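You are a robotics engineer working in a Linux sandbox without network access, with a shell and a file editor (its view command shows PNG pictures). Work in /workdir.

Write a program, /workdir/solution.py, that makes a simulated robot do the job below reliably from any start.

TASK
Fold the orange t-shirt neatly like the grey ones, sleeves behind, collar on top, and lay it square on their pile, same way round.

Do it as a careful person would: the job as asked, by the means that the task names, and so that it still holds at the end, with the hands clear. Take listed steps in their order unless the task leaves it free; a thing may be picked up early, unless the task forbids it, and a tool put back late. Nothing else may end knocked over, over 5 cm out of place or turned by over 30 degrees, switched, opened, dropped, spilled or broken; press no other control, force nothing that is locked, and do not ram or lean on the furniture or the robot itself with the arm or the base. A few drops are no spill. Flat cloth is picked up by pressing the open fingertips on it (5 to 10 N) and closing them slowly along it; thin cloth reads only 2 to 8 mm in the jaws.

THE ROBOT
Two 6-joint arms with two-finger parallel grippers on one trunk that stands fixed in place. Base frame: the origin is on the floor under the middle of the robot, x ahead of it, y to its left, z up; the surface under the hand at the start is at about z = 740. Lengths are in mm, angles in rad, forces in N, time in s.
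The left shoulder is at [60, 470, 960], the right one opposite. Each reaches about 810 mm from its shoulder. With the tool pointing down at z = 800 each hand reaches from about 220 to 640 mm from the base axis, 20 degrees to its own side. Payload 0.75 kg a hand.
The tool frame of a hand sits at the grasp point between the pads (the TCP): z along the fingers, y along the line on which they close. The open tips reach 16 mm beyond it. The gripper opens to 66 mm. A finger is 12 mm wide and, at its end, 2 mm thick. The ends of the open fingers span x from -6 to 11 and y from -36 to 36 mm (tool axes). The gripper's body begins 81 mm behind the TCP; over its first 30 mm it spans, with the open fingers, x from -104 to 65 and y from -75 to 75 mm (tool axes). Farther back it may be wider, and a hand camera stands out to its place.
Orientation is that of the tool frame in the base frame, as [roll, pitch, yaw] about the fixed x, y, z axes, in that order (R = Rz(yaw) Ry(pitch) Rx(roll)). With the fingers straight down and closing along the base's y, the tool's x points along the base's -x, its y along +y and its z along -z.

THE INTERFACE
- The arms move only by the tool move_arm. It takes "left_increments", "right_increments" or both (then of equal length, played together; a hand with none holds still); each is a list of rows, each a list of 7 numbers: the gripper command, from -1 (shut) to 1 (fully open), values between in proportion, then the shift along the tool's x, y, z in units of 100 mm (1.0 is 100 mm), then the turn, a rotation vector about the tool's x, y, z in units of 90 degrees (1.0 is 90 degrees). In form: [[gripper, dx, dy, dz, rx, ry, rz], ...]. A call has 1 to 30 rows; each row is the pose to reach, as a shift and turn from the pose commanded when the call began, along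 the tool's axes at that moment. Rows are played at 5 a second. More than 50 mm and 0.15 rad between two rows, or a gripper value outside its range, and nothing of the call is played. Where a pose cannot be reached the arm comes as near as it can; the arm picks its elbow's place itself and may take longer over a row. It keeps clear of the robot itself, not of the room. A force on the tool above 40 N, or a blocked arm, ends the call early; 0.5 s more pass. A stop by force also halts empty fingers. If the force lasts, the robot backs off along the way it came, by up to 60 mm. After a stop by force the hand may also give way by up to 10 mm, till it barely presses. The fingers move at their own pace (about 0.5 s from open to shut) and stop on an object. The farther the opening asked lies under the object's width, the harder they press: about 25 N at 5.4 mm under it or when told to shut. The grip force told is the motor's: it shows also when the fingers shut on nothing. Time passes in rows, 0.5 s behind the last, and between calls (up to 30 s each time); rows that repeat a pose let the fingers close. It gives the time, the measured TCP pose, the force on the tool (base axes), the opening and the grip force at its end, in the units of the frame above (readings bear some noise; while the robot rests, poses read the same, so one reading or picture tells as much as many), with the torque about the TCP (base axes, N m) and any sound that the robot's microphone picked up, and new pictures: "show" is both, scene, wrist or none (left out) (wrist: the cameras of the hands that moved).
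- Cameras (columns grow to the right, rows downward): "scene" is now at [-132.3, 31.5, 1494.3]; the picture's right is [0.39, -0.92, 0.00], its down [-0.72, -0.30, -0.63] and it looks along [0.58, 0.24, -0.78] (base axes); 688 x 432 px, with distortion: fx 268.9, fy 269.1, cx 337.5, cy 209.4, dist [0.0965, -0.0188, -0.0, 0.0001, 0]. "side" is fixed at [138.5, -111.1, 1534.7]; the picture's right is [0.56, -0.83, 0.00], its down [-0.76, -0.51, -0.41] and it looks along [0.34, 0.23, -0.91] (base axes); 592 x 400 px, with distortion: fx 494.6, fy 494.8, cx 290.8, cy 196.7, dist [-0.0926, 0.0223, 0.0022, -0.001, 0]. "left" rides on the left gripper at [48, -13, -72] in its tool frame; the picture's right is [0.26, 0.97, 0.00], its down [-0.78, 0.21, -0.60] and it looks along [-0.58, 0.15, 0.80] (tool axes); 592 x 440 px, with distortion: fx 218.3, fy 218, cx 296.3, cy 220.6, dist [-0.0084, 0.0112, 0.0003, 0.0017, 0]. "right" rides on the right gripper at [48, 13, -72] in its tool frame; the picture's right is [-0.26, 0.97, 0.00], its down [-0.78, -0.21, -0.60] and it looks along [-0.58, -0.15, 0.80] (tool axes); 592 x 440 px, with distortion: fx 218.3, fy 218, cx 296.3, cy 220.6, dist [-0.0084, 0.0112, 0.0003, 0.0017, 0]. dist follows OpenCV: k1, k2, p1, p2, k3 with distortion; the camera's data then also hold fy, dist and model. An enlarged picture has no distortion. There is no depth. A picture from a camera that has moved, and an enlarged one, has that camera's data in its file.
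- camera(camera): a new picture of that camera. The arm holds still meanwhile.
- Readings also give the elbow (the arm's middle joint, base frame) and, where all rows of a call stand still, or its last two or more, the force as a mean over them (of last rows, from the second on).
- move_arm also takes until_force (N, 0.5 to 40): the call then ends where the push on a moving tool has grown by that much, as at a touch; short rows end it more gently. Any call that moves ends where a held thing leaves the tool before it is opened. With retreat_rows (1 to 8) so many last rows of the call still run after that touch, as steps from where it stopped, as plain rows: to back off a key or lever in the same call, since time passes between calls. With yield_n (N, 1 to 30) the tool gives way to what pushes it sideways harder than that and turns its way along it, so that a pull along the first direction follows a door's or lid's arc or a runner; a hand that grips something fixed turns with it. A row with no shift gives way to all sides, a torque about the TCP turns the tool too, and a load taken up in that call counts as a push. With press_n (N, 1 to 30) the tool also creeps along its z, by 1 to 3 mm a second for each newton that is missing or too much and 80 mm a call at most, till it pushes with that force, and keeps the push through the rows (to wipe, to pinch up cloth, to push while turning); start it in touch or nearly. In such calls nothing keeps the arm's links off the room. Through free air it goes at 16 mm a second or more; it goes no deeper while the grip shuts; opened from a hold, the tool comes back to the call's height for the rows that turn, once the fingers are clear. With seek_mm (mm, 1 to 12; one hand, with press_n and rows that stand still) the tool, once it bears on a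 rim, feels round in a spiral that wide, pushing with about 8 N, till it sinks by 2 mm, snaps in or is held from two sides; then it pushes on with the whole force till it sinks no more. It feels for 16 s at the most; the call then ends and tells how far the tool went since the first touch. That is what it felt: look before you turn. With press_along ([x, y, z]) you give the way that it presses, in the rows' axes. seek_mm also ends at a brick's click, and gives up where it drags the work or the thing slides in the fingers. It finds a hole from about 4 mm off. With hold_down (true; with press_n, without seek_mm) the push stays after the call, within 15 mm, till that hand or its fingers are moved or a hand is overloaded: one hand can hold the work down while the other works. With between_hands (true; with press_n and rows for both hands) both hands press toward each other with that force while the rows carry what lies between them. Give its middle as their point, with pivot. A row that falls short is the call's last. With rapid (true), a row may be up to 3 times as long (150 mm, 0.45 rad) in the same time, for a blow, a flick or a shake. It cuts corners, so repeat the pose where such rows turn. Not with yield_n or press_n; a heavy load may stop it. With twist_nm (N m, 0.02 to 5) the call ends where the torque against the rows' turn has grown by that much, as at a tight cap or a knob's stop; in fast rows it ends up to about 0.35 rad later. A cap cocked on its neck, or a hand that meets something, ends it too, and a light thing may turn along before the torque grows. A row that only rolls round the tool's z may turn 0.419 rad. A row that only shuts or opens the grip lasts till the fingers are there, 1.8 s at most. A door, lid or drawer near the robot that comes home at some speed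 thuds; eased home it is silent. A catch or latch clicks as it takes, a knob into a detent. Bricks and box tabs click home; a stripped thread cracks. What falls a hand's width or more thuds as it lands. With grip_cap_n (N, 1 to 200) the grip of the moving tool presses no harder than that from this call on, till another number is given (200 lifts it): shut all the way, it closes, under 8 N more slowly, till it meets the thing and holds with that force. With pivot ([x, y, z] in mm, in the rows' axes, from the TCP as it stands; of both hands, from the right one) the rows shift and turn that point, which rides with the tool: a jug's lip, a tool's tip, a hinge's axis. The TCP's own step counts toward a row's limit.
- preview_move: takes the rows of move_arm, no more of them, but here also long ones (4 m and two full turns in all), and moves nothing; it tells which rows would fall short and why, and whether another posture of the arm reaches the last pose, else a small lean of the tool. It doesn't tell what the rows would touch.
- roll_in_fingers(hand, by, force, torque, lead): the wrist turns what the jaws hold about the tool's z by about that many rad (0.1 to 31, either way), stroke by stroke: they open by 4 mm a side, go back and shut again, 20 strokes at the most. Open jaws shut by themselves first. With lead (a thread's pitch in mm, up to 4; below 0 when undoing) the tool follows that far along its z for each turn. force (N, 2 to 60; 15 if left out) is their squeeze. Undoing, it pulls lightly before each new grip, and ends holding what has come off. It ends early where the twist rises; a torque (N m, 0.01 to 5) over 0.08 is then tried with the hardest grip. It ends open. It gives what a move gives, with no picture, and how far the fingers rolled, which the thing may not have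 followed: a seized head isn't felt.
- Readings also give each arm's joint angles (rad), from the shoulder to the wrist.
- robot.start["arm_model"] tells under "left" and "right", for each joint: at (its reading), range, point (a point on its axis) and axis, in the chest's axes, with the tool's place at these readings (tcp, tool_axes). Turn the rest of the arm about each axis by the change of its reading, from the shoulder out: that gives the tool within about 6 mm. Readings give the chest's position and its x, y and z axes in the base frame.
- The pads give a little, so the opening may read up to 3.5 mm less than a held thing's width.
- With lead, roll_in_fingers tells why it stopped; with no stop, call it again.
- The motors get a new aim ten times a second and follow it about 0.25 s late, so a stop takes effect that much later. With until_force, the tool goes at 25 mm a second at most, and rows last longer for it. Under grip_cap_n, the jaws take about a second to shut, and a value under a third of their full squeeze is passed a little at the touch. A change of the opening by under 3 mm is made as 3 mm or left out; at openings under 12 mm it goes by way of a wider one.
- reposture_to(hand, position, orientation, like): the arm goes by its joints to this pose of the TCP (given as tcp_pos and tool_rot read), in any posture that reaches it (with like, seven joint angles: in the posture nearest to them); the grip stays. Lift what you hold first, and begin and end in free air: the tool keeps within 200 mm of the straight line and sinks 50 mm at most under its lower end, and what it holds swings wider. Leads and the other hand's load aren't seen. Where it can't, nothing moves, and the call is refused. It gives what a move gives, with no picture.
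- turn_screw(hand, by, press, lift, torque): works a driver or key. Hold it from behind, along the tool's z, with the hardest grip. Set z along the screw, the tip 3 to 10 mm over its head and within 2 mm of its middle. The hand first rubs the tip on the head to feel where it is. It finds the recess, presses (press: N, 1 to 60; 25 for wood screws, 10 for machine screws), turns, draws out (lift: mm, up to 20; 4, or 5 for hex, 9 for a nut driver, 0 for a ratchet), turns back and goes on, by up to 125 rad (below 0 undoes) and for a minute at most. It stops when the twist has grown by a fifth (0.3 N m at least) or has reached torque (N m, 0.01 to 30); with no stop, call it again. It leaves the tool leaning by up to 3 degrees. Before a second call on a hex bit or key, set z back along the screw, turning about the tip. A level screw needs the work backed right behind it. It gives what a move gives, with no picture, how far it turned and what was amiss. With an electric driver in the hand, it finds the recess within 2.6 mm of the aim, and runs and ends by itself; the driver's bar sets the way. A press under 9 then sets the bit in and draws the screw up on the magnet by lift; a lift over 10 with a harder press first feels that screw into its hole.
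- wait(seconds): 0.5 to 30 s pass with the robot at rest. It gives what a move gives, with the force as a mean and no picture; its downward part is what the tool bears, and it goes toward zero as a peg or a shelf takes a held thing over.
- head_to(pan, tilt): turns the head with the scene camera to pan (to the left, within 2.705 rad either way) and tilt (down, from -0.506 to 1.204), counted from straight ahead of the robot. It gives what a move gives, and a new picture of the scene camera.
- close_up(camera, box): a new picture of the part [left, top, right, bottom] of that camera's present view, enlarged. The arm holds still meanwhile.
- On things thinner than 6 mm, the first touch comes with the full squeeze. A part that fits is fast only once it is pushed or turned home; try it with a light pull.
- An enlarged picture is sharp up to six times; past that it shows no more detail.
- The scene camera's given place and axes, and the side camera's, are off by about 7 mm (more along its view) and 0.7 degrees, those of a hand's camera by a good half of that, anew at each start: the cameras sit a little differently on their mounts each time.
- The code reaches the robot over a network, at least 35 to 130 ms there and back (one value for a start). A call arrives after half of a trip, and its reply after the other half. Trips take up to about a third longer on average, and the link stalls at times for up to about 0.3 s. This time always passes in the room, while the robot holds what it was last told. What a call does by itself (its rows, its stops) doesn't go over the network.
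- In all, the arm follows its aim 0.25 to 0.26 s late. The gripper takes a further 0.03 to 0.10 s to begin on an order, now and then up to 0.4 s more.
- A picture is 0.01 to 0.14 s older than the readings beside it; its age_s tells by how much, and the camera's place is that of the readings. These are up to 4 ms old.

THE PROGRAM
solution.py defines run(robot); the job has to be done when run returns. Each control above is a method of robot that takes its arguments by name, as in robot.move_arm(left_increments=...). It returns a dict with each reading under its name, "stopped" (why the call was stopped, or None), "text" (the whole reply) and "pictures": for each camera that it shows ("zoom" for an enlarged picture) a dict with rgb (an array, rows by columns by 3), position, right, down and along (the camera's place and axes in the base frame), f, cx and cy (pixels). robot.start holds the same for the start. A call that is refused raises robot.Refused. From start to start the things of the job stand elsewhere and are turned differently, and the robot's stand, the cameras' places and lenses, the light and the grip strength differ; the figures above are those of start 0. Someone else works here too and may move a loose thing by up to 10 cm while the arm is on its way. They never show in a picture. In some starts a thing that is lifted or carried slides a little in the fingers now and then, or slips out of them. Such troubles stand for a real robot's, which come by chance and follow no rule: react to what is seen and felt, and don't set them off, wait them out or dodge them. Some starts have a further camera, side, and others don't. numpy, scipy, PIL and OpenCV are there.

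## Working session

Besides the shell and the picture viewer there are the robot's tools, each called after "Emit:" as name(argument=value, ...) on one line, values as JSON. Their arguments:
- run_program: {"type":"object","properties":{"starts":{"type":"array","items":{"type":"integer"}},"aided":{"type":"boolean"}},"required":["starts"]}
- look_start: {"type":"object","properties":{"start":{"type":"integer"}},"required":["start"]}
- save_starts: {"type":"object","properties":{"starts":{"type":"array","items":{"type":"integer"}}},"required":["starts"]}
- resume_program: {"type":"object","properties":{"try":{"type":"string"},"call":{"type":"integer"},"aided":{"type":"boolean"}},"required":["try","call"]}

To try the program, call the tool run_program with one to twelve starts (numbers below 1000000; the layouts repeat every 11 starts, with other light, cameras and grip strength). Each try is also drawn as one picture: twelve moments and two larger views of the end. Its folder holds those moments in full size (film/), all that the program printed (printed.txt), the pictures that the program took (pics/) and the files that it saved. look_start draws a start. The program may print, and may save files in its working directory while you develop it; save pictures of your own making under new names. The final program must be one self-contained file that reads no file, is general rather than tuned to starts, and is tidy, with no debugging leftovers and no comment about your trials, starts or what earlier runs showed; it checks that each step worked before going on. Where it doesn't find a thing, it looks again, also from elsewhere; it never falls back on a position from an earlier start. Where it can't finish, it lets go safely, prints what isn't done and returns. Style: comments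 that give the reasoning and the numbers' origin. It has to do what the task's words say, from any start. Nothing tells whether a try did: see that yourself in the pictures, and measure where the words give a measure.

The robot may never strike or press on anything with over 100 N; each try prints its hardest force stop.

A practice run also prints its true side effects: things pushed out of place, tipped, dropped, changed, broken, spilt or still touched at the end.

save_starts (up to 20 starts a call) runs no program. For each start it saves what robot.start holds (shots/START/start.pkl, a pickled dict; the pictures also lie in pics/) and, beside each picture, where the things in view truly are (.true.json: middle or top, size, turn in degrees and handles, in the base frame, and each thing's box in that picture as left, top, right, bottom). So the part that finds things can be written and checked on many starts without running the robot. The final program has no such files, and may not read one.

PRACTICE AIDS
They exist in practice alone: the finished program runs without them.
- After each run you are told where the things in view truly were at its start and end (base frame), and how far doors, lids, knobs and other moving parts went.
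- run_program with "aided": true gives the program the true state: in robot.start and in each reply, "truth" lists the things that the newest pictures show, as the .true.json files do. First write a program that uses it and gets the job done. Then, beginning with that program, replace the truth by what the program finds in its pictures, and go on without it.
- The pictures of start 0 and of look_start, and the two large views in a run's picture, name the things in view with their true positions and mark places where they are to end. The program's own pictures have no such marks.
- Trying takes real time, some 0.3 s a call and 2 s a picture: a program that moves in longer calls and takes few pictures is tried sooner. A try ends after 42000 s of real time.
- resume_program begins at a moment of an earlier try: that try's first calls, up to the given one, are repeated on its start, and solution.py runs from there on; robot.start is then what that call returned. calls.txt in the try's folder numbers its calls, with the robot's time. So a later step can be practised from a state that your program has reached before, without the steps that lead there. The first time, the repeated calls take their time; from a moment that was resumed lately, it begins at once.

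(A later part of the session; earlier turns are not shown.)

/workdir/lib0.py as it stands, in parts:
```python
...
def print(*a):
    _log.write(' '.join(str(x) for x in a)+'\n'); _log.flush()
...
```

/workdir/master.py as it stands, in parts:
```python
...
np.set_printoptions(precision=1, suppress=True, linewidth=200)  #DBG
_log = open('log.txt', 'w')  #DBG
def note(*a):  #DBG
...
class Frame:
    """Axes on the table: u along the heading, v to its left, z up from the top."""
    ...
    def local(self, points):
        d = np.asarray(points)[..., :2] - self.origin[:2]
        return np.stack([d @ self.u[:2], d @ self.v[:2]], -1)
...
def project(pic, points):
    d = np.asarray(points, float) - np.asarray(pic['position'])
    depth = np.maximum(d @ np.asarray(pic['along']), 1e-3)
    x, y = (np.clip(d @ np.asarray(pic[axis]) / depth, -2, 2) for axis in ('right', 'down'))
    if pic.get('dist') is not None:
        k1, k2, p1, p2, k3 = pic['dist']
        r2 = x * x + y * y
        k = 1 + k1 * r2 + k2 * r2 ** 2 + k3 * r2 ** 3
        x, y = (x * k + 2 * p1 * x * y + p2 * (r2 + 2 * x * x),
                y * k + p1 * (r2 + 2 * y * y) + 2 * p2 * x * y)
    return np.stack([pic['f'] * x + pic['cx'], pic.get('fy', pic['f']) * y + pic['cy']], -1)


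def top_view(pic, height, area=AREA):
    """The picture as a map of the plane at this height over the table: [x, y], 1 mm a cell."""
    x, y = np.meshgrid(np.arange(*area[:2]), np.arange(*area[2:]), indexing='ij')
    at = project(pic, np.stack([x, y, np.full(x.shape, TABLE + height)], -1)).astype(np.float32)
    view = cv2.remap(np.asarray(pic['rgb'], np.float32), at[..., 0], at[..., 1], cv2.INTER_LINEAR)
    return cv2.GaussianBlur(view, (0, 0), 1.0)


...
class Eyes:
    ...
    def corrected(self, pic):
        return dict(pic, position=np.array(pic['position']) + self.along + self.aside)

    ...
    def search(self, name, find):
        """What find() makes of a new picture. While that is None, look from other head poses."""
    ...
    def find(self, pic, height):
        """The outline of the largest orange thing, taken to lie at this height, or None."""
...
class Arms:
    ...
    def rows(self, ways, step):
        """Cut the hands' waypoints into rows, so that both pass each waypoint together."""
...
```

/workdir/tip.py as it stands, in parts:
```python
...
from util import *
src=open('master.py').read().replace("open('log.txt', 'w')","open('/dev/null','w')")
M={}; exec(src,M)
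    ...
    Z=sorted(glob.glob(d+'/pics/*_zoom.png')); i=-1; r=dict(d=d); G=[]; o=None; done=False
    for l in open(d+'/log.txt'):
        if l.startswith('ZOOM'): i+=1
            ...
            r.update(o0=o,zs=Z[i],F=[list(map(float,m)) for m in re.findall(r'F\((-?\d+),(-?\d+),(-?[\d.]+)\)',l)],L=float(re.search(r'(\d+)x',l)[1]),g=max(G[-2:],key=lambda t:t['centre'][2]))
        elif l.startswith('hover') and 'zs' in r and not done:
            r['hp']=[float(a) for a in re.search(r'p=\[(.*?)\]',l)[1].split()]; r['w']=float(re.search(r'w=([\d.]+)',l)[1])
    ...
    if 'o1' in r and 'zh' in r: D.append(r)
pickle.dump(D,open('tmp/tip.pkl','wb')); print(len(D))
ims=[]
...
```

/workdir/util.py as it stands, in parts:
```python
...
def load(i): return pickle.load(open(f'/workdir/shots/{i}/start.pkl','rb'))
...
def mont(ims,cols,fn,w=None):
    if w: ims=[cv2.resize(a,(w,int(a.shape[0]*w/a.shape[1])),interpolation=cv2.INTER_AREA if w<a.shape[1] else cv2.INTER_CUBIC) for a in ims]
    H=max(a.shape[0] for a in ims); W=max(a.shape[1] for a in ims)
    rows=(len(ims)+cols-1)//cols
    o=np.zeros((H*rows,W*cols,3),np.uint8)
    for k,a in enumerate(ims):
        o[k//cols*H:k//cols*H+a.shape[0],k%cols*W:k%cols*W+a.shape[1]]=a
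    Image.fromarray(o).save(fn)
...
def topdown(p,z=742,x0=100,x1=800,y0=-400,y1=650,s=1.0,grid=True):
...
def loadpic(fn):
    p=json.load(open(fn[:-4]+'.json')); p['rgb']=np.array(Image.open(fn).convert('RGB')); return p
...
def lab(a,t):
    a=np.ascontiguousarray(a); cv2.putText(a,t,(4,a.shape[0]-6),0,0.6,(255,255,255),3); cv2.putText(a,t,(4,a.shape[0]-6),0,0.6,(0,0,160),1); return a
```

View /workdir/tmp/a.png

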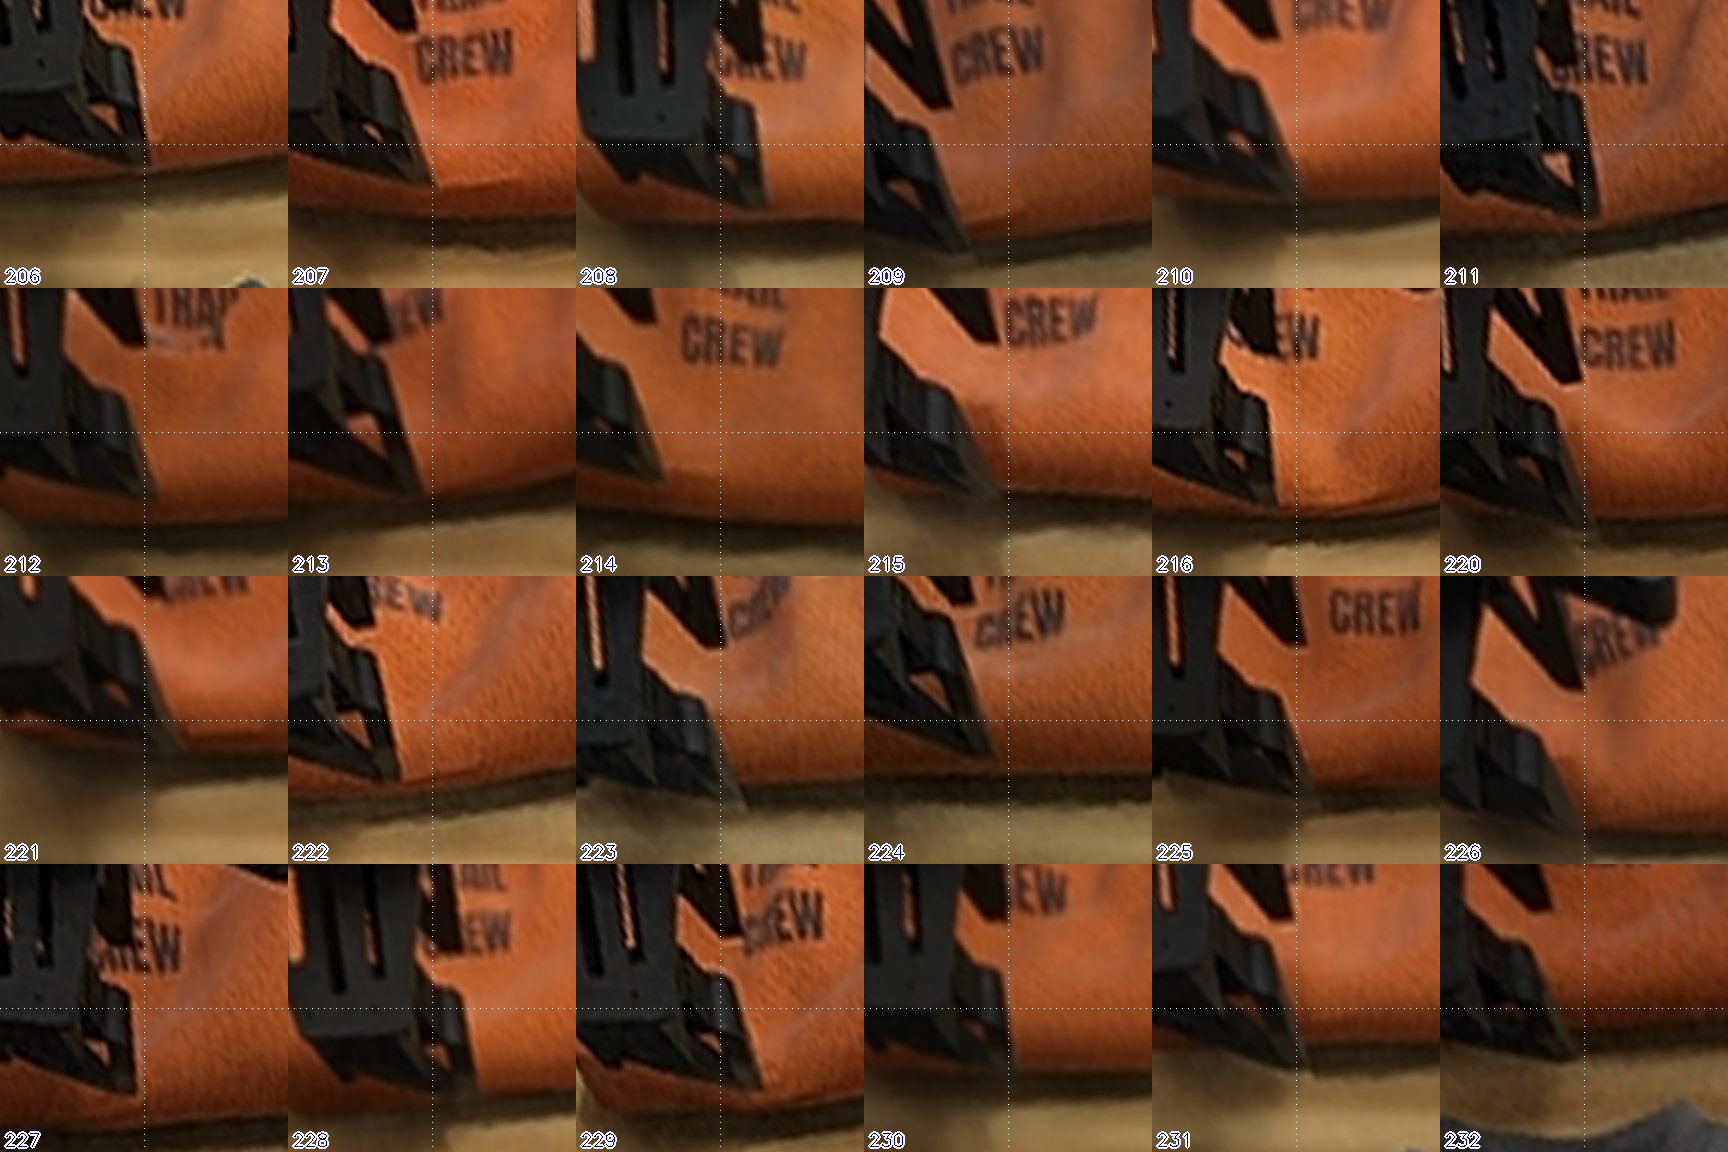

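```bash
cd /workdir && cat > tip2.py <<'E'
import sys,re,glob,pickle
from util import *
src=open('master.py').read().replace("open('log.txt', 'w')","open('/dev/null','w')")
M={}; exec(src,M); Frame=M['Frame']
def order(c):
    c=np.array(c)[:,:2]; m=c.mean(0); return c[np.lexsort((c[:,1]>m[1],c[:,0]>m[0]))]
D=pickle.load(open('tmp/tip.pkl','rb')); rows=[]
for r in D:
    log=open(r['d']+'/log.txt').read()
    m=re.search(r'shirt F\((-?\d+),(-?\d+),(-?[\d.]+)\) ([\d.]+)',log); x,y,h,sc=map(float,m.groups())
    ps=loadpic(r['zs']); ph=loadpic(r['zh'])
    e=M['Eyes'].__new__(M['Eyes']); e.along=(np.array(ps['position'])-Frame((x,y),h)(225*sc,0))*(1/sc-1); e.aside=np.array(r['aside']); e.orange=r['orange']
    o=e.find(ps,12); b=M['fit_box'](o,0); fr=b.frame; at=fr.local(o)
    mid=lambda a,c:np.median(M['spans'](at,1,np.arange(a,c,6)-b.length/2),axis=0)
    near,far,cen=mid(15,70),mid(b.length-90,b.length-35),mid(70,130)
    ij=np.argwhere(e.mask>0)+np.array(M['AREA'][::2]); cv_=fr.local(ij)[:,1].mean()
    # print
    red=e.view[...,0]; inner=cv2.erode(e.mask,np.ones((51,51),np.uint8))>0
    bh=cv2.morphologyEx(red,cv2.MORPH_BLACKHAT,np.ones((9,9),np.uint8))/np.median(red[inner])*inner
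    s=cv2.blur(bh,(45,55)); i,j=np.unravel_index(np.argmax(s),s.shape); w=np.maximum(bh[i-32:i+33,j-32:j+33]-0.1,0); I,J=np.mgrid[i-32:i+33,j-32:j+33]
    pr=fr.local(np.array([(w*I).sum(),(w*J).sum()])/w.sum()+M['AREA'][::2])
    # tip
    X,Y,Z=r['hp']; A=(int(X)-55,int(X)+50,int(Y)-45,int(Y)+45)
    v=M['top_view'](e.corrected(ph),Z-741,A); dark=(v[...,0]<0.38*np.percentile(v[...,0],85))&(v[...,0]-v[...,2]<0.16*np.percentile(v[...,0],85))
    dark=cv2.morphologyEx(dark.astype(np.uint8),cv2.MORPH_OPEN,np.ones((3,3),np.uint8)); dark[int(X)-A[0]+5:]=0
    n,lb,st,_=cv2.connectedComponentsWithStats(dark); k=1+np.argmax(st[1:,4]); P=fr.local(np.argwhere(lb==k)+[A[0],A[2]])
    tip=np.sort(P[:,1])[2]-fr.local(np.array([X,Y]))[1]
    g=r['g1']; a=np.radians(g['yaw']+90); R=np.array([[np.cos(a),np.sin(a)],[-np.sin(a),np.cos(a)]]); loc=lambda p:((np.array(p)[...,:2]-g['centre'][:2])@R.T)
    c1=order(loc(r['o1']['corners'])); hd=np.degrees(np.arctan2(c1[2:,1].mean()-c1[:2,1].mean(),c1[2:,0].mean()-c1[:2,0].mean())); ne=np.degrees(np.arctan2(c1[0,0]-c1[1,0],c1[1,1]-c1[0,1]))
    rows.append(dict(d=r['d'][5:8]+r['d'][-4:],th=(hd+ne)/2,far_v=c1[2:,1].mean(),near_v=c1[:2,1].mean(),v=r['pin'][1],tip=tip,near=near.mean(),far=far.mean(),cen=cen.mean(),cv=cv_,pr=pr[1],com=fr.local(np.array(r['o0']['centre']))[1],h0=fr.heading-r['F'][1][2],wn=np.ptp(near),wf=np.ptp(far),ay=r['aside'][1],py=r['F'][1][1]-420,perr=loc(r['F'][1][:2])[1]))
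pickle.dump(rows,open('tmp/rows.pkl','wb'))
E
python3 tip2.py; cat > tip3.py <<'E'
import pickle,numpy as np
R=pickle.load(open('tmp/rows.pkl','rb')); R=[r for r in R if abs(r['tip']+3)<22 and abs(r['th'])<14]
c=lambda k:np.array([r[k] for r in R])
print(len(R),{k:(round(c(k).mean(),1),round(c(k).std(),1)) for k in R[0] if k!='d'})
for tgt in ('th','far_v','near_v'):
  for ks in (['v'],['tip'],['v','tip'],['v','tip','near'],['v','tip','far'],['v','tip','pr'],['v','tip','com'],['v','com'],['v','tip','h0'],['v','tip','pr','h0','far','near'],['tip','ay'],['ay'],['py'],['perr'],['tip','perr'],['v','tip','pr','py']):
    A=np.stack([c(k) for k in ks]+[np.ones(len(R))],1); w=np.linalg.lstsq(A,c(tgt),rcond=None)[0]; H=A@np.linalg.pinv(A); res=(c(tgt)-A@w)/(1-np.diag(H))
    print(tgt,ks,w.round(2),'loo',res.std().round(2))
E
python3 tip3.py
```

```text
Traceback (most recent call last):
  File "/workdir/tip2.py", line 23, in <module>
    X,Y,Z=r['hp']; A=(int(X)-55,int(X)+50,int(Y)-45,int(Y)+45)
          ~^^^^^^
KeyError: 'hp'
Traceback (most recent call last):
  File "/workdir/tip3.py", line 2, in <module>
    R=pickle.load(open('tmp/rows.pkl','rb')); R=[r for r in R if abs(r['tip']+3)<22 and abs(r['th'])<14]
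                  ~~~~^^^^^^^^^^^^^^^^^^^^^
FileNotFoundError: [Errno 2] No such file or directory: 'tmp/rows.pkl'
```

```bash
cd /workdir && grep -B8 -m1 "pinched at" runs/020_start*/log.txt | grep -v TRUTH | tail -9 | cut -c1-150; python3 - <<'E'
import pickle
D=pickle.load(open('/workdir/tmp/tip.pkl','rb')); print([r['d'][5:8] for r in D if 'hp' not in r])
E
f=$(ls -d runs/020_start* | head -1); awk '/^shifted/{f=1} f' $f/log.txt | grep -v TRUTH | tail -32 | cut -c1-130 | head -24
```

```text
--
runs/020_start181/log.txt-   changed 0
runs/020_start181/log.txt-   offset left [7. 0. 0.] 1.0 12503
runs/020_start181/log.txt-press    t=164.3 l p=[514.2 417.8 747.3] e=[-0.7 -1.9  1.6] tilt=10 F=[-4.1  0.2  2.3] w=65.7 ff=0.0
runs/020_start181/log.txt-trim     t=165.5 l p=[514.9 417.9 746.4] e=[ 0.1 -1.8  4. ] tilt=10 F=[-4.8  1.1  5.9] w=65.9 ff=0.6
runs/020_start181/log.txt-   offset left [ 8. -3.  0.] 0.997 10464
runs/020_start181/log.txt-   miss left [3.5 1.2 0. ]
runs/020_start181/log.txt-pinch    t=168.7 l p=[544.4 411.2 772.8] e=[ -5.3  -2.1 -10.9] tilt=9 F=[-0.2 -0.4 -4.5] w=3.4 ff=23.6
runs/020_start181/log.txt:   pinched at 46.80640960508232 -1.769385154990485
['019', '019', '019', '019', '019', '019', '019', '019', '019', '019', '019', '019', '020', '020', '020', '020', '020', '020', '020', '020', '020', '020', '020', '020', '022', '022', '022', '022', '022', '022', '022', '022', '022', '022', '022', '022', '031', '032', '032', '032', '032', '032', '032', '032', '032', '032', '032', '032', '032']
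rise     t=143.0 l p=[590.9 411.7 831.6] e=[ 1.5 -3.5 -9.5] tilt=15 F=[ 7.3 -0.2 -2.1] w=65.8 ff=0.1
park     t=145.2 l p=[334.1 539.3 997.6] e=[ 4.1 -0.7 -2.4] tilt=1 F=[4.1 1.7 1.1] w=65.8 ff=0.1
aside [-0.1 -7.8  0. ]
ZOOM
shifted F(634,401,-2.4) 232x199 pile F(337,411,-1.9) 297 -1
above    t=149.5 l p=[530.9 404.4 788.2] e=[ 2.9 -1.1  5.5] tilt=10 F=[ 1.  -0.7  2.4] w=65.8 ff=0.1
ZOOM
   changed 0
   offset left [0. 5. 0.] 0.995 11924
press    t=151.5 l p=[528.8 403.6 748.9] e=[ 2.9 -2.5  4.1] tilt=10 F=[0.  0.8 2.7] w=65.8 ff=0.0
trim     t=152.7 l p=[528.7 403.6 746.8] e=[ 2.8 -2.5  5.1] tilt=10 F=[ 0.4 -0.2  2.5] w=65.8 ff=0.0
trim     t=153.8 l p=[528.9 403.6 746.3] e=[ 2.9 -2.5  7.8] tilt=10 F=[-2.2  0.5  9.1] w=65.9 ff=0.3
   offset left [0. 0. 0.] 0.994 10864
   miss left [-0.9  1.8  0. ]
pinch    t=156.9 l p=[556.3 402.6 767.6] e=[ -5.1  -2.1 -12.2] tilt=8 F=[ 1.8 -0.8 -4.1] w=5.9 ff=22.2
   pinched at 43.01080851247913 -1.79864420811845
Y1       t=159.5 l p=[441.6 410.9 834.3] e=[-0.1 -0.4 -3.7] tilt=14 F=[ 5.3 -0.3 -2.5] w=5.9 ff=22.5
ZOOM
hang
Y2       t=163.2 l p=[250.7 415.4 804.1] e=[ 5.2 -2.2  3.1] tilt=4 F=[0.9 0.7 2.9] w=5.6 ff=22.0
ZOOM
there
release  t=166.1 l p=[220.2 417.4 956.4] e=[-3.3 -1.  -5.4] tilt=5 F=[ 0.8 -0.6 -3.2] w=31.6 ff=0.0
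park     t=169.1 l p=[328.  538.5 998.3] e=[-2.  -1.5 -1.7] tilt=1 F=[-4.  -1.3 -1.6] w=63.6 ff=0.1
```

```bash
cd /workdir && sed -i "s/l.startswith('hover') and/l.startswith(('hover','above')) and/" tip.py && python3 tip.py 019,020,022,031,032,034,045 && sed -i "s/^for r in D:/for r in [r for r in D if 'hp' in r]:/" tip2.py && python3 tip2.py && python3 tip3.py
```

```text
73Traceback (most recent call last):
  File "/workdir/tip2.py", line 10, in <module>
    m=re.search(r'shirt F\((-?\d+),(-?\d+),(-?[\d.]+)\) ([\d.]+)',log); x,y,h,sc=map(float,m.groups())
                                                                                           ^^^^^^^^
AttributeError: 'NoneType' object has no attribute 'groups'
```

```bash
cd /workdir && grep -m2 "^shirt" runs/019_start*/log.txt runs/020_start*/log.txt runs/022_start*/log.txt | sed -n '1,2p;25,26p;49,50p'; grep -m1 -h "^along\|scale" runs/019_start*/log.txt | head -2
```

```text
runs/019_start158/log.txt:shirt F(211,47,1.0) 1.0093916827038616 0.7940987812700449
runs/019_start158/log.txt:shirt F(211,47,1.0) 0.7939666238767651 -1
runs/020_start170/log.txt:shirt F(198,55,-3.7) 1.0055551701368741 0.7956852791878173
runs/020_start170/log.txt:shirt F(198,55,-3.7) 0.7958148383005708 -1
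runs/022_start182/log.txt:shirt F(209,92,-3.1) 0.9974533497181478 0.8565190268247037
runs/022_start182/log.txt:shirt F(209,92,-3.1) 0.8566978193146417 -1
```

```bash
cd /workdir && python3 - <<'E'
s=open('tip2.py').read()
s=s.replace("m=re.search(r'shirt F\\((-?\\d+),(-?\\d+),(-?[\\d.]+)\\) ([\\d.]+)',log); x,y,h,sc=map(float,m.groups())","m=re.search(r'shirt F\\((-?\\d+),(-?\\d+),(-?[\\d.]+)\\) ([\\d.]+)',log)\n    if not m: print('skip',r['d']); continue\n    x,y,h,sc=map(float,m.groups())")
open('tip2.py','w').write(s)
E
python3 tip2.py && python3 tip3.py
```

```text
skip runs/031_start192
45 {'th': (np.float64(-0.0), np.float64(4.6)), 'far_v': (np.float64(-0.8), np.float64(9.8)), 'near_v': (np.float64(-0.3), np.float64(7.7)), 'v': (np.float64(-1.8), np.float64(1.3)), 'tip': (np.float64(-1.8), np.float64(5.5)), 'near': (np.float64(0.2), np.float64(1.2)), 'far': (np.float64(-0.6), np.float64(2.6)), 'cen': (np.float64(0.1), np.float64(1.2)), 'cv': (np.float64(-0.1), np.float64(1.2)), 'pr': (np.float64(5.5), np.float64(13.0)), 'com': (np.float64(-1.0), np.float64(5.5)), 'h0': (np.float64(0.6), np.float64(3.3)), 'wn': (np.float64(198.9), np.float64(8.8)), 'wf': (np.float64(196.0), np.float64(9.1)), 'ay': (np.float64(-4.5), np.float64(8.6)), 'py': (np.float64(-13.0), np.float64(39.1)), 'perr': (np.float64(-2.5), np.float64(3.9))}
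th ['v'] [-0.62 -1.16] loo 4.66
th ['tip'] [0.46 0.8 ] loo 4.02
th ['v', 'tip'] [-0.56  0.45 -0.22] loo 3.99
th ['v', 'tip', 'near'] [-0.55  0.45 -0.11 -0.18] loo 4.07
th ['v', 'tip', 'far'] [-0.6   0.45 -0.74 -0.7 ] loo 3.57
th ['v', 'tip', 'pr'] [-0.72  0.43 -0.05 -0.26] loo 4.34
th ['v', 'tip', 'com'] [-0.58  0.31 -0.18 -0.69] loo 4.03
th ['v', 'com'] [-0.62 -0.42 -1.57] loo 4.03
th ['v', 'tip', 'h0'] [0.25 0.61 0.69 1.14] loo 3.55
th ['v', 'tip', 'pr', 'h0', 'far', 'near'] [-0.18  0.48 -0.01  0.28 -0.69 -0.83  0.23] loo 3.64
th ['tip', 'ay'] [0.44 0.03 0.9 ] loo 4.09
th ['ay'] [0.12 0.48] loo 4.65
th ['py'] [0.01 0.06] loo 4.76
th ['perr'] [0.55 1.34] loo 4.2
th ['tip', 'perr'] [ 0.46 -0.    0.8 ] loo 4.24
th ['v', 'tip', 'pr', 'py'] [-0.73  0.43 -0.05  0.   -0.27] loo 4.43
far_v ['v'] [-0.   -0.78] loo 10.15
far_v ['tip'] [1.1  1.23] loo 8.09
far_v ['v', 'tip'] [0.15 1.1  1.5 ] loo 8.22
far_v ['v', 'tip', 'near'] [0.05 1.13 0.76 1.18] loo 8.32
far_v ['v', 'tip', 'far'] [ 0.1   1.1  -0.93  0.9 ] loo 7.94
far_v ['v', 'tip', 'pr'] [ 0.08  1.09 -0.02  1.49] loo 8.38
far_v ['v', 'tip', 'com'] [ 0.14  1.   -0.13  1.16] loo 8.43
far_v ['v', 'com'] [ 0.   -0.93 -1.68] loo 8.82
far_v ['v', 'tip', 'h0'] [1.1  1.29 0.81 3.1 ] loo 7.98
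far_v ['v', 'tip', 'pr', 'h0', 'far', 'near'] [ 0.65  1.2   0.02  0.41 -0.65 -0.    1.89] loo 8.36
far_v ['tip', 'ay'] [1.06 0.09 1.56] loo 8.23
far_v ['ay'] [0.3  0.57] loo 9.87
far_v ['py'] [ 0.04 -0.29] loo 10.05
far_v ['perr'] [1.31 2.47] loo 8.75
far_v ['tip', 'perr'] [ 1.16 -0.09  1.11] loo 8.47
far_v ['v', 'tip', 'pr', 'py'] [ 0.03  1.09 -0.02  0.    1.43] loo 8.53
near_v ['v'] [1.23 1.88] loo 7.83
near_v ['tip'] [-0.5  -1.27] loo 7.47
near_v ['v', 'tip'] [ 1.17 -0.49  0.85] loo 7.44
near_v ['v', 'tip', 'near'] [ 1.03 -0.46  0.97  0.44] loo 7.6
near_v ['v', 'tip', 'far'] [ 1.22 -0.49  1.07  1.55] loo 7.19
near_v ['v', 'tip', 'pr'] [ 1.48 -0.44  0.11  0.93] loo 8.79
near_v ['v', 'tip', 'com'] [ 1.21 -0.12  0.47  2.08] loo 7.42
near_v ['v', 'com'] [1.23 0.56 2.42] loo 7.23
near_v ['v', 'tip', 'h0'] [ 0.24 -0.67 -0.79 -0.7 ] loo 7.53
near_v ['v', 'tip', 'pr', 'h0', 'far', 'near'] [ 1.29 -0.33  0.06  0.17  1.6   2.33  1.28] loo 7.95
near_v ['tip', 'ay'] [-0.57  0.14 -0.77] loo 7.49
near_v ['ay'] [ 0.03 -0.24] loo 7.96
near_v ['py'] [ 0.01 -0.22] loo 8.04
near_v ['perr'] [-0.41 -1.37] loo 7.81
near_v ['tip', 'perr'] [-0.94  0.72 -0.26] loo 7.51
near_v ['v', 'tip', 'pr', 'py'] [ 1.23 -0.46  0.13  0.02  0.6 ] loo 9.0
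```

```bash
cd /workdir && python3 - <<'E'
import pickle
R=pickle.load(open('tmp/rows.pkl','rb'))
for r in R: print(r['d'],' '.join(f"{k}={r[k]:.0f}" for k in ('th','far_v','near_v','tip','far','pr','com','h0','perr')))
E
```

```text
019t158 th=-3 far_v=-12 near_v=2 tip=-9 far=3 pr=12 com=8 h0=-1 perr=-8
019t159 th=-2 far_v=-2 near_v=2 tip=4 far=-0 pr=-6 com=-7 h0=-2 perr=3
019t160 th=2 far_v=7 near_v=3 tip=6 far=0 pr=-63 com=-7 h0=-1 perr=3
019t161 th=-2 far_v=-9 near_v=8 tip=-18 far=-5 pr=12 com=6 h0=14 perr=-5
019t162 th=-1 far_v=3 near_v=3 tip=-42 far=0 pr=11 com=-2 h0=2 perr=-1
019t163 th=-0 far_v=-0 near_v=4 tip=-3 far=-1 pr=10 com=-4 h0=-1 perr=-0
019t164 th=-0 far_v=-11 near_v=-1 tip=-7 far=1 pr=13 com=8 h0=4 perr=-6
019t165 th=4 far_v=8 near_v=-10 tip=4 far=1 pr=8 com=-7 h0=-0 perr=1
019t166 th=-3 far_v=-1 near_v=8 tip=1 far=4 pr=2 com=-3 h0=-2 perr=2
019t167 th=2 far_v=2 near_v=-5 tip=-2 far=-0 pr=15 com=3 h0=2 perr=-3
019t168 th=6 far_v=2 near_v=-13 tip=2 far=-6 pr=-7 com=-5 h0=5 perr=0
019t169 th=-4 far_v=-14 near_v=-1 tip=-9 far=3 pr=1 com=2 h0=-0 perr=-8
020t170 th=1 far_v=3 near_v=-2 tip=3 far=1 pr=-2 com=-9 h0=-3 perr=2
020t171 th=9 far_v=6 near_v=-18 tip=0 far=-8 pr=2 com=-2 h0=2 perr=1
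020t172 th=-3 far_v=3 near_v=11 tip=-1 far=0 pr=16 com=5 h0=-2 perr=-3
020t173 th=2 far_v=4 near_v=-4 tip=2 far=0 pr=21 com=0 h0=-8 perr=-4
020t174 th=-2 far_v=3 near_v=12 tip=-7 far=-1 pr=3 com=5 h0=1 perr=-2
020t175 th=-8 far_v=-16 near_v=8 tip=-8 far=1 pr=11 com=5 h0=1 perr=-9
020t176 th=1 far_v=-9 near_v=-3 tip=-44 far=-1 pr=6 com=-1 h0=-2 perr=-2
020t177 th=1 far_v=-6 near_v=-5 tip=-39 far=0 pr=1 com=3 h0=-2 perr=-5
020t178 th=13 far_v=19 near_v=-18 tip=3 far=-5 pr=-2 com=-1 h0=10 perr=-2
020t179 th=4 far_v=10 near_v=2 tip=6 far=0 pr=16 com=-11 h0=-1 perr=3
020t180 th=-8 far_v=-15 near_v=7 tip=-42 far=-2 pr=8 com=-1 h0=2 perr=-6
020t181 th=12 far_v=23 near_v=-18 tip=6 far=-2 pr=10 com=-5 h0=1 perr=1
022t182 th=-1 far_v=1 near_v=5 tip=6 far=2 pr=13 com=-6 h0=-3 perr=3
022t183 th=-6 far_v=-8 near_v=11 tip=-9 far=1 pr=25 com=7 h0=2 perr=-9
022t184 th=-4 far_v=-6 near_v=4 tip=-3 far=1 pr=17 com=5 h0=1 perr=-2
022t185 th=-4 far_v=-1 near_v=6 tip=-5 far=0 pr=1 com=-1 h0=-1 perr=-4
022t186 th=-5 far_v=-17 near_v=4 tip=-5 far=-1 pr=11 com=6 h0=2 perr=-6
022t187 th=8 far_v=17 near_v=-12 tip=5 far=-0 pr=-1 com=-13 h0=-1 perr=3
022t188 th=0 far_v=2 near_v=-2 tip=-3 far=1 pr=8 com=0 h0=-2 perr=-4
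022t189 th=-1 far_v=-2 near_v=0 tip=-4 far=-9 pr=4 com=-6 h0=1 perr=-1
022t190 th=6 far_v=9 near_v=-8 tip=-45 far=1 pr=-4 com=-7 h0=-1 perr=1
022t191 th=3 far_v=-1 near_v=-11 tip=-43 far=-0 pr=8 com=1 h0=1 perr=-5
022t192 th=0 far_v=-7 near_v=-6 tip=4 far=-0 pr=4 com=-11 h0=0 perr=2
022t193 th=-3 far_v=-10 near_v=-2 tip=-47 far=0 pr=14 com=-9 h0=-2 perr=3
034t206 th=1 far_v=0 near_v=1 tip=-5 far=-1 pr=8 com=2 h0=1 perr=-7
034t207 th=-1 far_v=3 near_v=-0 tip=-1 far=0 pr=8 com=-2 h0=-4 perr=-3
034t208 th=-7 far_v=-17 near_v=5 tip=-3 far=1 pr=17 com=5 h0=1 perr=-3
034t209 th=-1 far_v=-5 near_v=-4 tip=-1 far=-1 pr=1 com=-7 h0=-0 perr=-2
034t210 th=5 far_v=12 near_v=-3 tip=-44 far=0 pr=2 com=-5 h0=0 perr=-1
034t211 th=3 far_v=1 near_v=-6 tip=-4 far=-1 pr=-1 com=-0 h0=3 perr=-5
034t212 th=-4 far_v=-9 near_v=4 tip=5 far=-2 pr=4 com=-4 h0=0 perr=2
034t213 th=2 far_v=2 near_v=-3 tip=-9 far=0 pr=-3 com=5 h0=2 perr=-10
034t214 th=5 far_v=16 near_v=-5 tip=-48 far=2 pr=5 com=-9 h0=-1 perr=5
034t215 th=-4 far_v=5 near_v=10 tip=-47 far=-2 pr=3 com=-7 h0=-2 perr=3
034t216 th=1 far_v=14 near_v=10 tip=4 far=-1 pr=24 com=-3 h0=-0 perr=1
034t220 th=5 far_v=6 near_v=-12 tip=-45 far=2 pr=10 com=-4 h0=-2 perr=-1
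045t221 th=-1 far_v=-5 near_v=1 tip=-45 far=1 pr=-1 com=2 h0=-1 perr=-3
045t222 th=3 far_v=1 near_v=-6 tip=5 far=0 pr=12 com=-7 h0=4 perr=3
045t223 th=4 far_v=22 near_v=-1 tip=-46 far=-1 pr=-0 com=-3 h0=-0 perr=-3
045t224 th=-2 far_v=-3 near_v=-1 tip=-6 far=-0 pr=-6 com=2 h0=-1 perr=-7
045t225 th=6 far_v=17 near_v=3 tip=4 far=1 pr=1 com=-6 h0=-2 perr=1
045t226 th=4 far_v=20 near_v=0 tip=-46 far=0 pr=13 com=-8 h0=-2 perr=2
045t227 th=-1 far_v=5 near_v=0 tip=-4 far=-1 pr=7 com=0 h0=-0 perr=-8
045t228 th=-5 far_v=-14 near_v=-0 tip=-4 far=1 pr=15 com=2 h0=1 perr=-5
045t229 th=-5 far_v=-5 near_v=13 tip=-7 far=-2 pr=-1 com=4 h0=-1 perr=-5
045t230 th=-4 far_v=-14 near_v=-4 tip=-6 far=0 pr=7 com=-0 h0=1 perr=-5
045t231 th=6 far_v=22 near_v=-1 tip=-44 far=0 pr=20 com=-6 h0=0 perr=3
045t232 th=-3 far_v=-17 near_v=-6 tip=-9 far=1 pr=-3 com=1 h0=-1 perr=-7
```

```bash
cd /workdir && python3 - <<'E'
import pickle
from util import *
D=[r for r in pickle.load(open('tmp/tip.pkl','rb')) if 'hp' in r]
ims=[]
for r in D[-12:]:
    p=loadpic(r['zh']); x,y,z=r['hp']
    a=topdown(p,z=z,x0=x-70,x1=x+200,y0=y-130,y1=y+130,s=1.65,grid=False); a[330,::6]=255; a[::6,214]=255
    ims.append(lab(a,r['d'][-3:]))
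mont(ims,4,'tmp/a.png')
E
```

```text
(no output)
```

View /workdir/tmp/a.png

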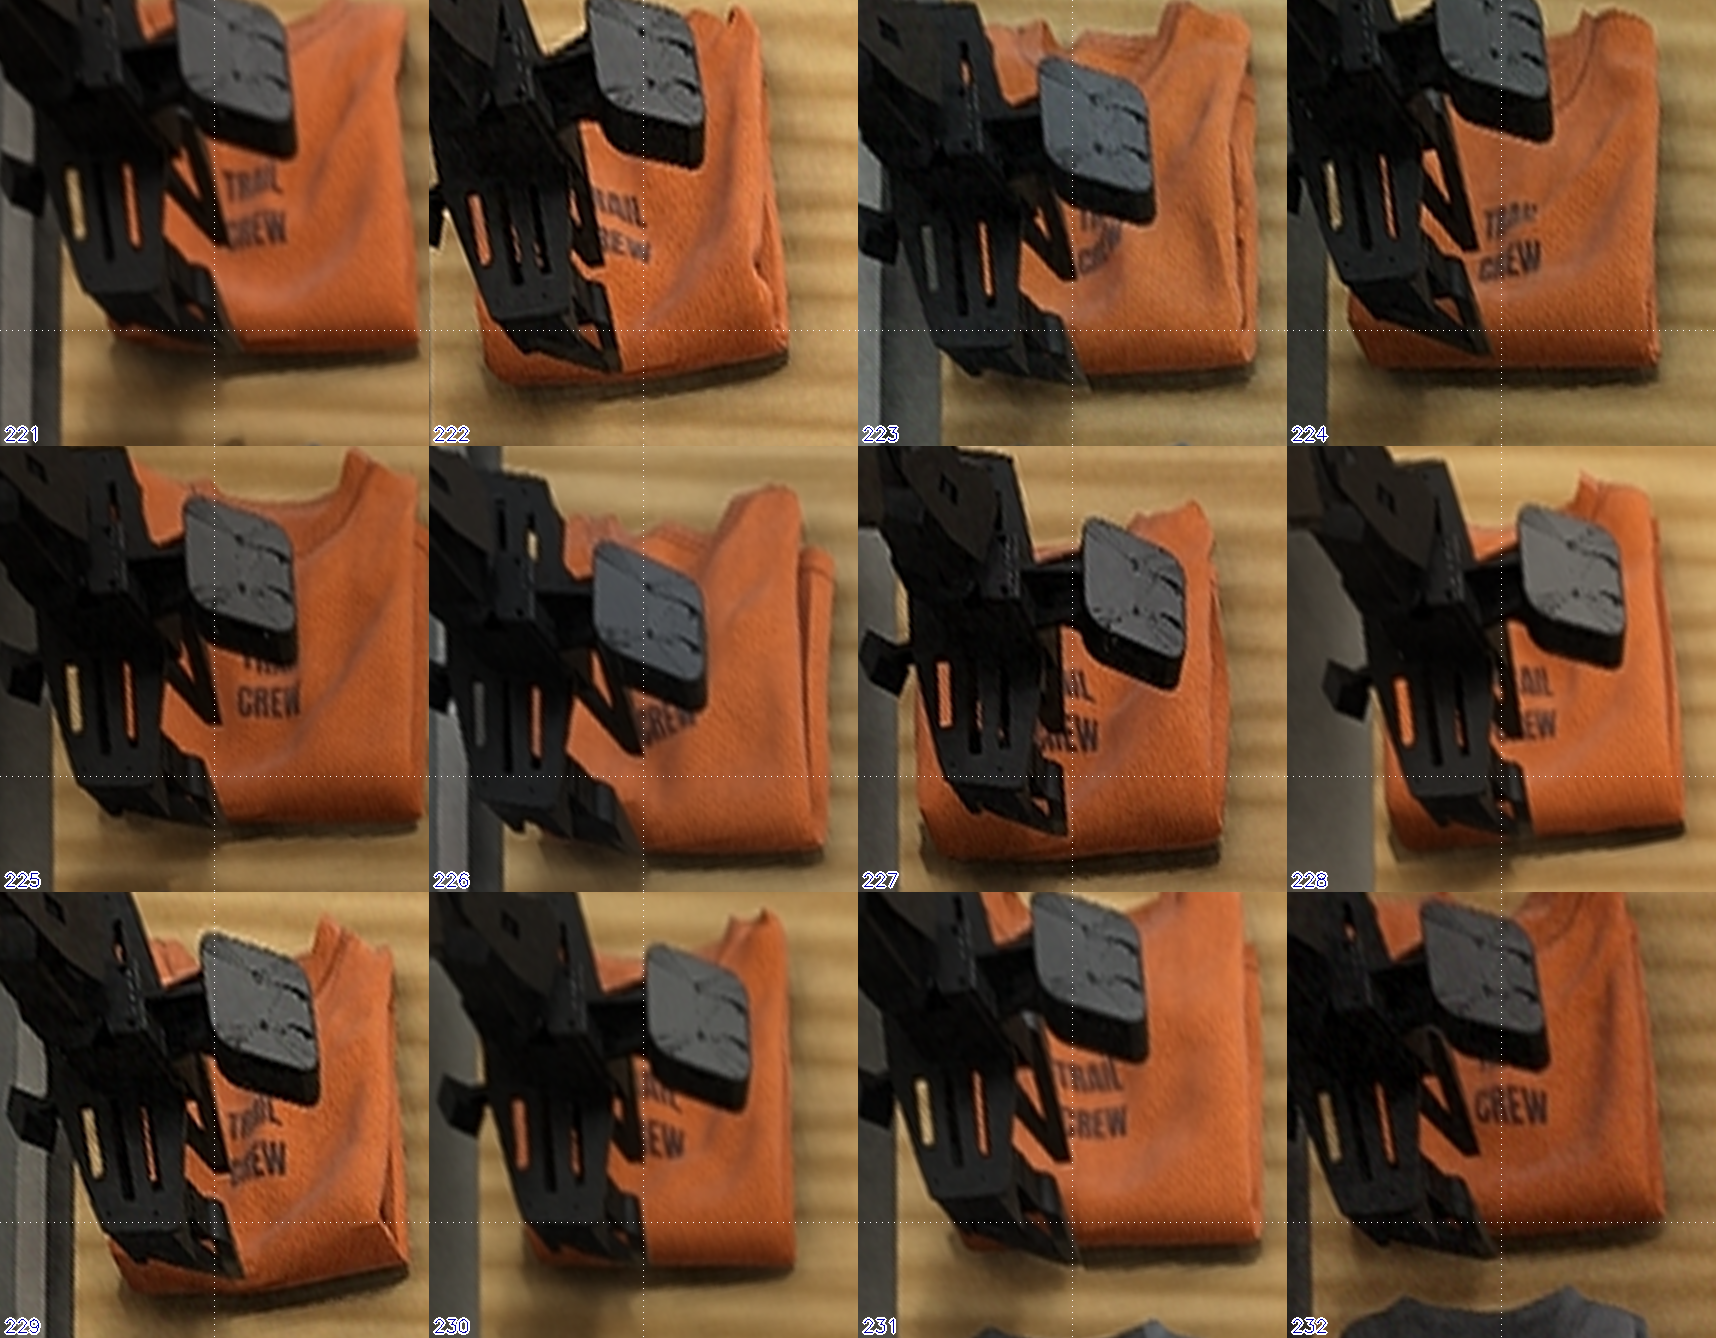

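```bash
cd /workdir && python3 - <<'E'
s=open('tip2.py').read()
i=s.index("    X,Y,Z=r['hp']"); j=s.index("    g=r['g1']")
s=s[:i]+'''    X,Y,Z=r['hp']; pc=e.corrected(ph)
    v=M['top_view'](pc,12); inside=cv2.erode(e.mask,np.ones((5,5),np.uint8))>0
    dark=(v[...,0]<0.45*np.median(e.view[e.mask>0][:,0]))&(M['redness'](v)<e.orange)&inside
    dark=cv2.morphologyEx(dark.astype(np.uint8),cv2.MORPH_OPEN,np.ones((3,3),np.uint8))
    P=np.argwhere(dark)+np.array(M['AREA'][::2]); cam=np.array(pc['position'])
    tipw=np.array([X,Y,Z])-fr.u*r['w']/2*0.985+[0,0,-r['w']/2*0.17]
    Q=cam[:2]+(P-cam[:2])*(cam[2]-tipw[2])/(cam[2]-753)
    L=fr.local(P); Lq=fr.local(Q)-fr.local(tipw); k=(L[:,0]<-b.length/2+42)&(abs(Lq[:,1])<45)
    tip=np.sort(Lq[k,1])[3] if k.sum()>10 else 99; tu=Lq[k][np.argsort(Lq[k,1])[3],0] if k.sum()>10 else 99
'''+s[j:]
s=s.replace("tip=tip,","tip=tip,tu=tu,").replace("m=re.search(r'shirt F","m=re.search(r'shirt F")
open('tip2.py','w').write(s)
s=open('tip3.py').read()
s=s.replace("R=[r for r in R if abs(r['tip']+3)<22 and abs(r['th'])<14]","import sys; R=[r for r in R if abs(r['tip'])<40 and r['d'][:3]>=sys.argv[1] and r['d']!='034t215']").replace("['v','tip','pr','py']","['tip','far'],['tip','tu'],['tip','h0'],['tip','com'],['tip','far','h0','tu']").replace("round(c(k).mean(),1),round(c(k).std(),1)","round(float(c(k).mean()),1),round(float(c(k).std()),1)").replace("('th','far_v','near_v')","('th','far_v')")
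open('tip3.py','w').write(s)
E
python3 tip2.py; python3 tip3.py 022;  python3 tip3.py 019 | grep -E "^[0-9]|\['tip'\]|\['tip', 'far"
```

```text
skip runs/031_start192
35 {'th': (0.1, 3.9), 'far_v': (0.9, 11.1), 'near_v': (-0.7, 5.9), 'v': (-1.5, 1.6), 'tip': (1.5, 5.2), 'tu': (8.4, 6.2), 'near': (0.3, 1.2), 'far': (-0.2, 1.8), 'cen': (0.2, 1.1), 'cv': (-0.1, 0.9), 'pr': (6.8, 7.8), 'com': (-2.1, 5.2), 'h0': (-0.1, 1.6), 'wn': (197.4, 8.3), 'wf': (194.2, 8.5), 'ay': (-4.4, 9.1), 'py': (-6.7, 38.8), 'perr': (-2.2, 4.0)}
th ['v'] [-0.21 -0.21] loo 4.16
th ['tip'] [ 0.38 -0.49] loo 3.61
th ['v', 'tip'] [ 0.07  0.39 -0.39] loo 3.7
th ['v', 'tip', 'near'] [ 0.13  0.38 -0.52 -0.13] loo 3.71
th ['v', 'tip', 'far'] [ 0.1   0.39  0.11 -0.32] loo 3.81
th ['v', 'tip', 'pr'] [-0.19  0.44 -0.2   0.5 ] loo 3.45
th ['v', 'tip', 'com'] [-0.07 -0.18 -0.64 -1.09] loo 3.34
th ['v', 'com'] [-0.01 -0.49 -0.94] loo 3.27
th ['v', 'tip', 'h0'] [ 0.19  0.41  0.21 -0.23] loo 3.78
th ['v', 'tip', 'pr', 'h0', 'far', 'near'] [ 0.2   0.5  -0.21  0.51  0.39 -0.02  1.15] loo 3.7
th ['tip', 'ay'] [ 0.38  0.02 -0.41] loo 3.72
th ['ay'] [0.04 0.27] loo 4.18
th ['py'] [0.02 0.21] loo 4.11
th ['perr'] [0.48 1.15] loo 3.67
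th ['tip', 'perr'] [ 0.29  0.14 -0.04] loo 3.67
th ['tip', 'far'] [ 0.38  0.09 -0.47] loo 3.7
th ['tip', 'tu'] [ 0.44 -0.25  1.5 ] loo 3.33
th ['tip', 'h0'] [ 0.39  0.09 -0.49] loo 3.67
th ['tip', 'com'] [-0.17 -0.64 -0.98] loo 3.26
th ['tip', 'far', 'h0', 'tu'] [ 0.44 -0.11 -0.02 -0.26  1.54] loo 3.48
far_v ['v'] [1.01 2.36] loo 11.62
far_v ['tip'] [ 0.99 -0.68] loo 10.42
far_v ['v', 'tip'] [1.82 1.11 1.85] loo 10.27
far_v ['v', 'tip', 'near'] [1.8  1.11 0.11 1.8 ] loo 10.71
far_v ['v', 'tip', 'far'] [1.93 1.11 0.41 2.08] loo 10.88
far_v ['v', 'tip', 'pr'] [ 1.58  1.16 -0.18  2.64] loo 10.53
far_v ['v', 'tip', 'com'] [ 1.6   0.29 -0.94  0.82] loo 10.25
far_v ['v', 'com'] [ 1.49 -1.18  0.59] loo 9.97
far_v ['v', 'tip', 'h0'] [1.95 1.14 0.24 2.03] loo 10.55
far_v ['v', 'tip', 'pr', 'h0', 'far', 'near'] [ 2.24  1.33 -0.3   0.97  1.76  1.93  3.99] loo 11.53
far_v ['tip', 'ay'] [ 0.98  0.06 -0.38] loo 10.77
far_v ['ay'] [0.11 1.35] loo 11.75
far_v ['py'] [0.06 1.25] loo 11.45
far_v ['perr'] [1.26 3.59] loo 10.52
far_v ['tip', 'perr'] [0.65 0.49 0.92] loo 10.64
far_v ['tip', 'far'] [ 0.98  0.02 -0.67] loo 10.83
far_v ['tip', 'tu'] [ 1.04 -0.24  1.24] loo 10.54
far_v ['tip', 'h0'] [ 0.91 -0.92 -0.63] loo 10.49
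far_v ['tip', 'com'] [ 0.06 -1.07 -1.51] loo 10.35
far_v ['tip', 'far', 'h0', 'tu'] [ 0.96 -0.48 -1.18 -0.3   1.68] loo 11.03
59 {'th': (0.4, 4.5), 'far_v': (0.5, 10.6), 'near_v': (-0.9, 7.2), 'v': (-1.7, 1.4), 'tip': (1.3, 6.3), 'tu': (9.2, 7.9), 'near': (0.3, 1.2), 'far': (-0.4, 2.3), 'cen': (0.1, 1.1), 'cv': (-0.1, 1.1), 'pr': (5.7, 11.7), 'com': (-1.6, 5.3), 'h0': (0.3, 3.0), 'wn': (198.5, 8.3), 'wf': (195.5, 8.8), 'ay': (-3.4, 8.7), 'py': (-7.1, 38.5), 'perr': (-2.1, 3.8)}
th ['tip'] [ 0.4  -0.11] loo 3.84
th ['tip', 'far'] [ 0.38 -0.45 -0.26] loo 3.81
th ['tip', 'far', 'h0', 'tu'] [ 0.44 -0.27  0.49 -0.18  1.3 ] loo 3.51
far_v ['tip'] [ 0.97 -0.76] loo 9.05
far_v ['tip', 'far'] [ 0.95 -0.35 -0.88] loo 9.17
far_v ['tip', 'far', 'h0', 'tu'] [ 0.99 -0.24  0.41 -0.2   0.8 ] loo 9.31
```

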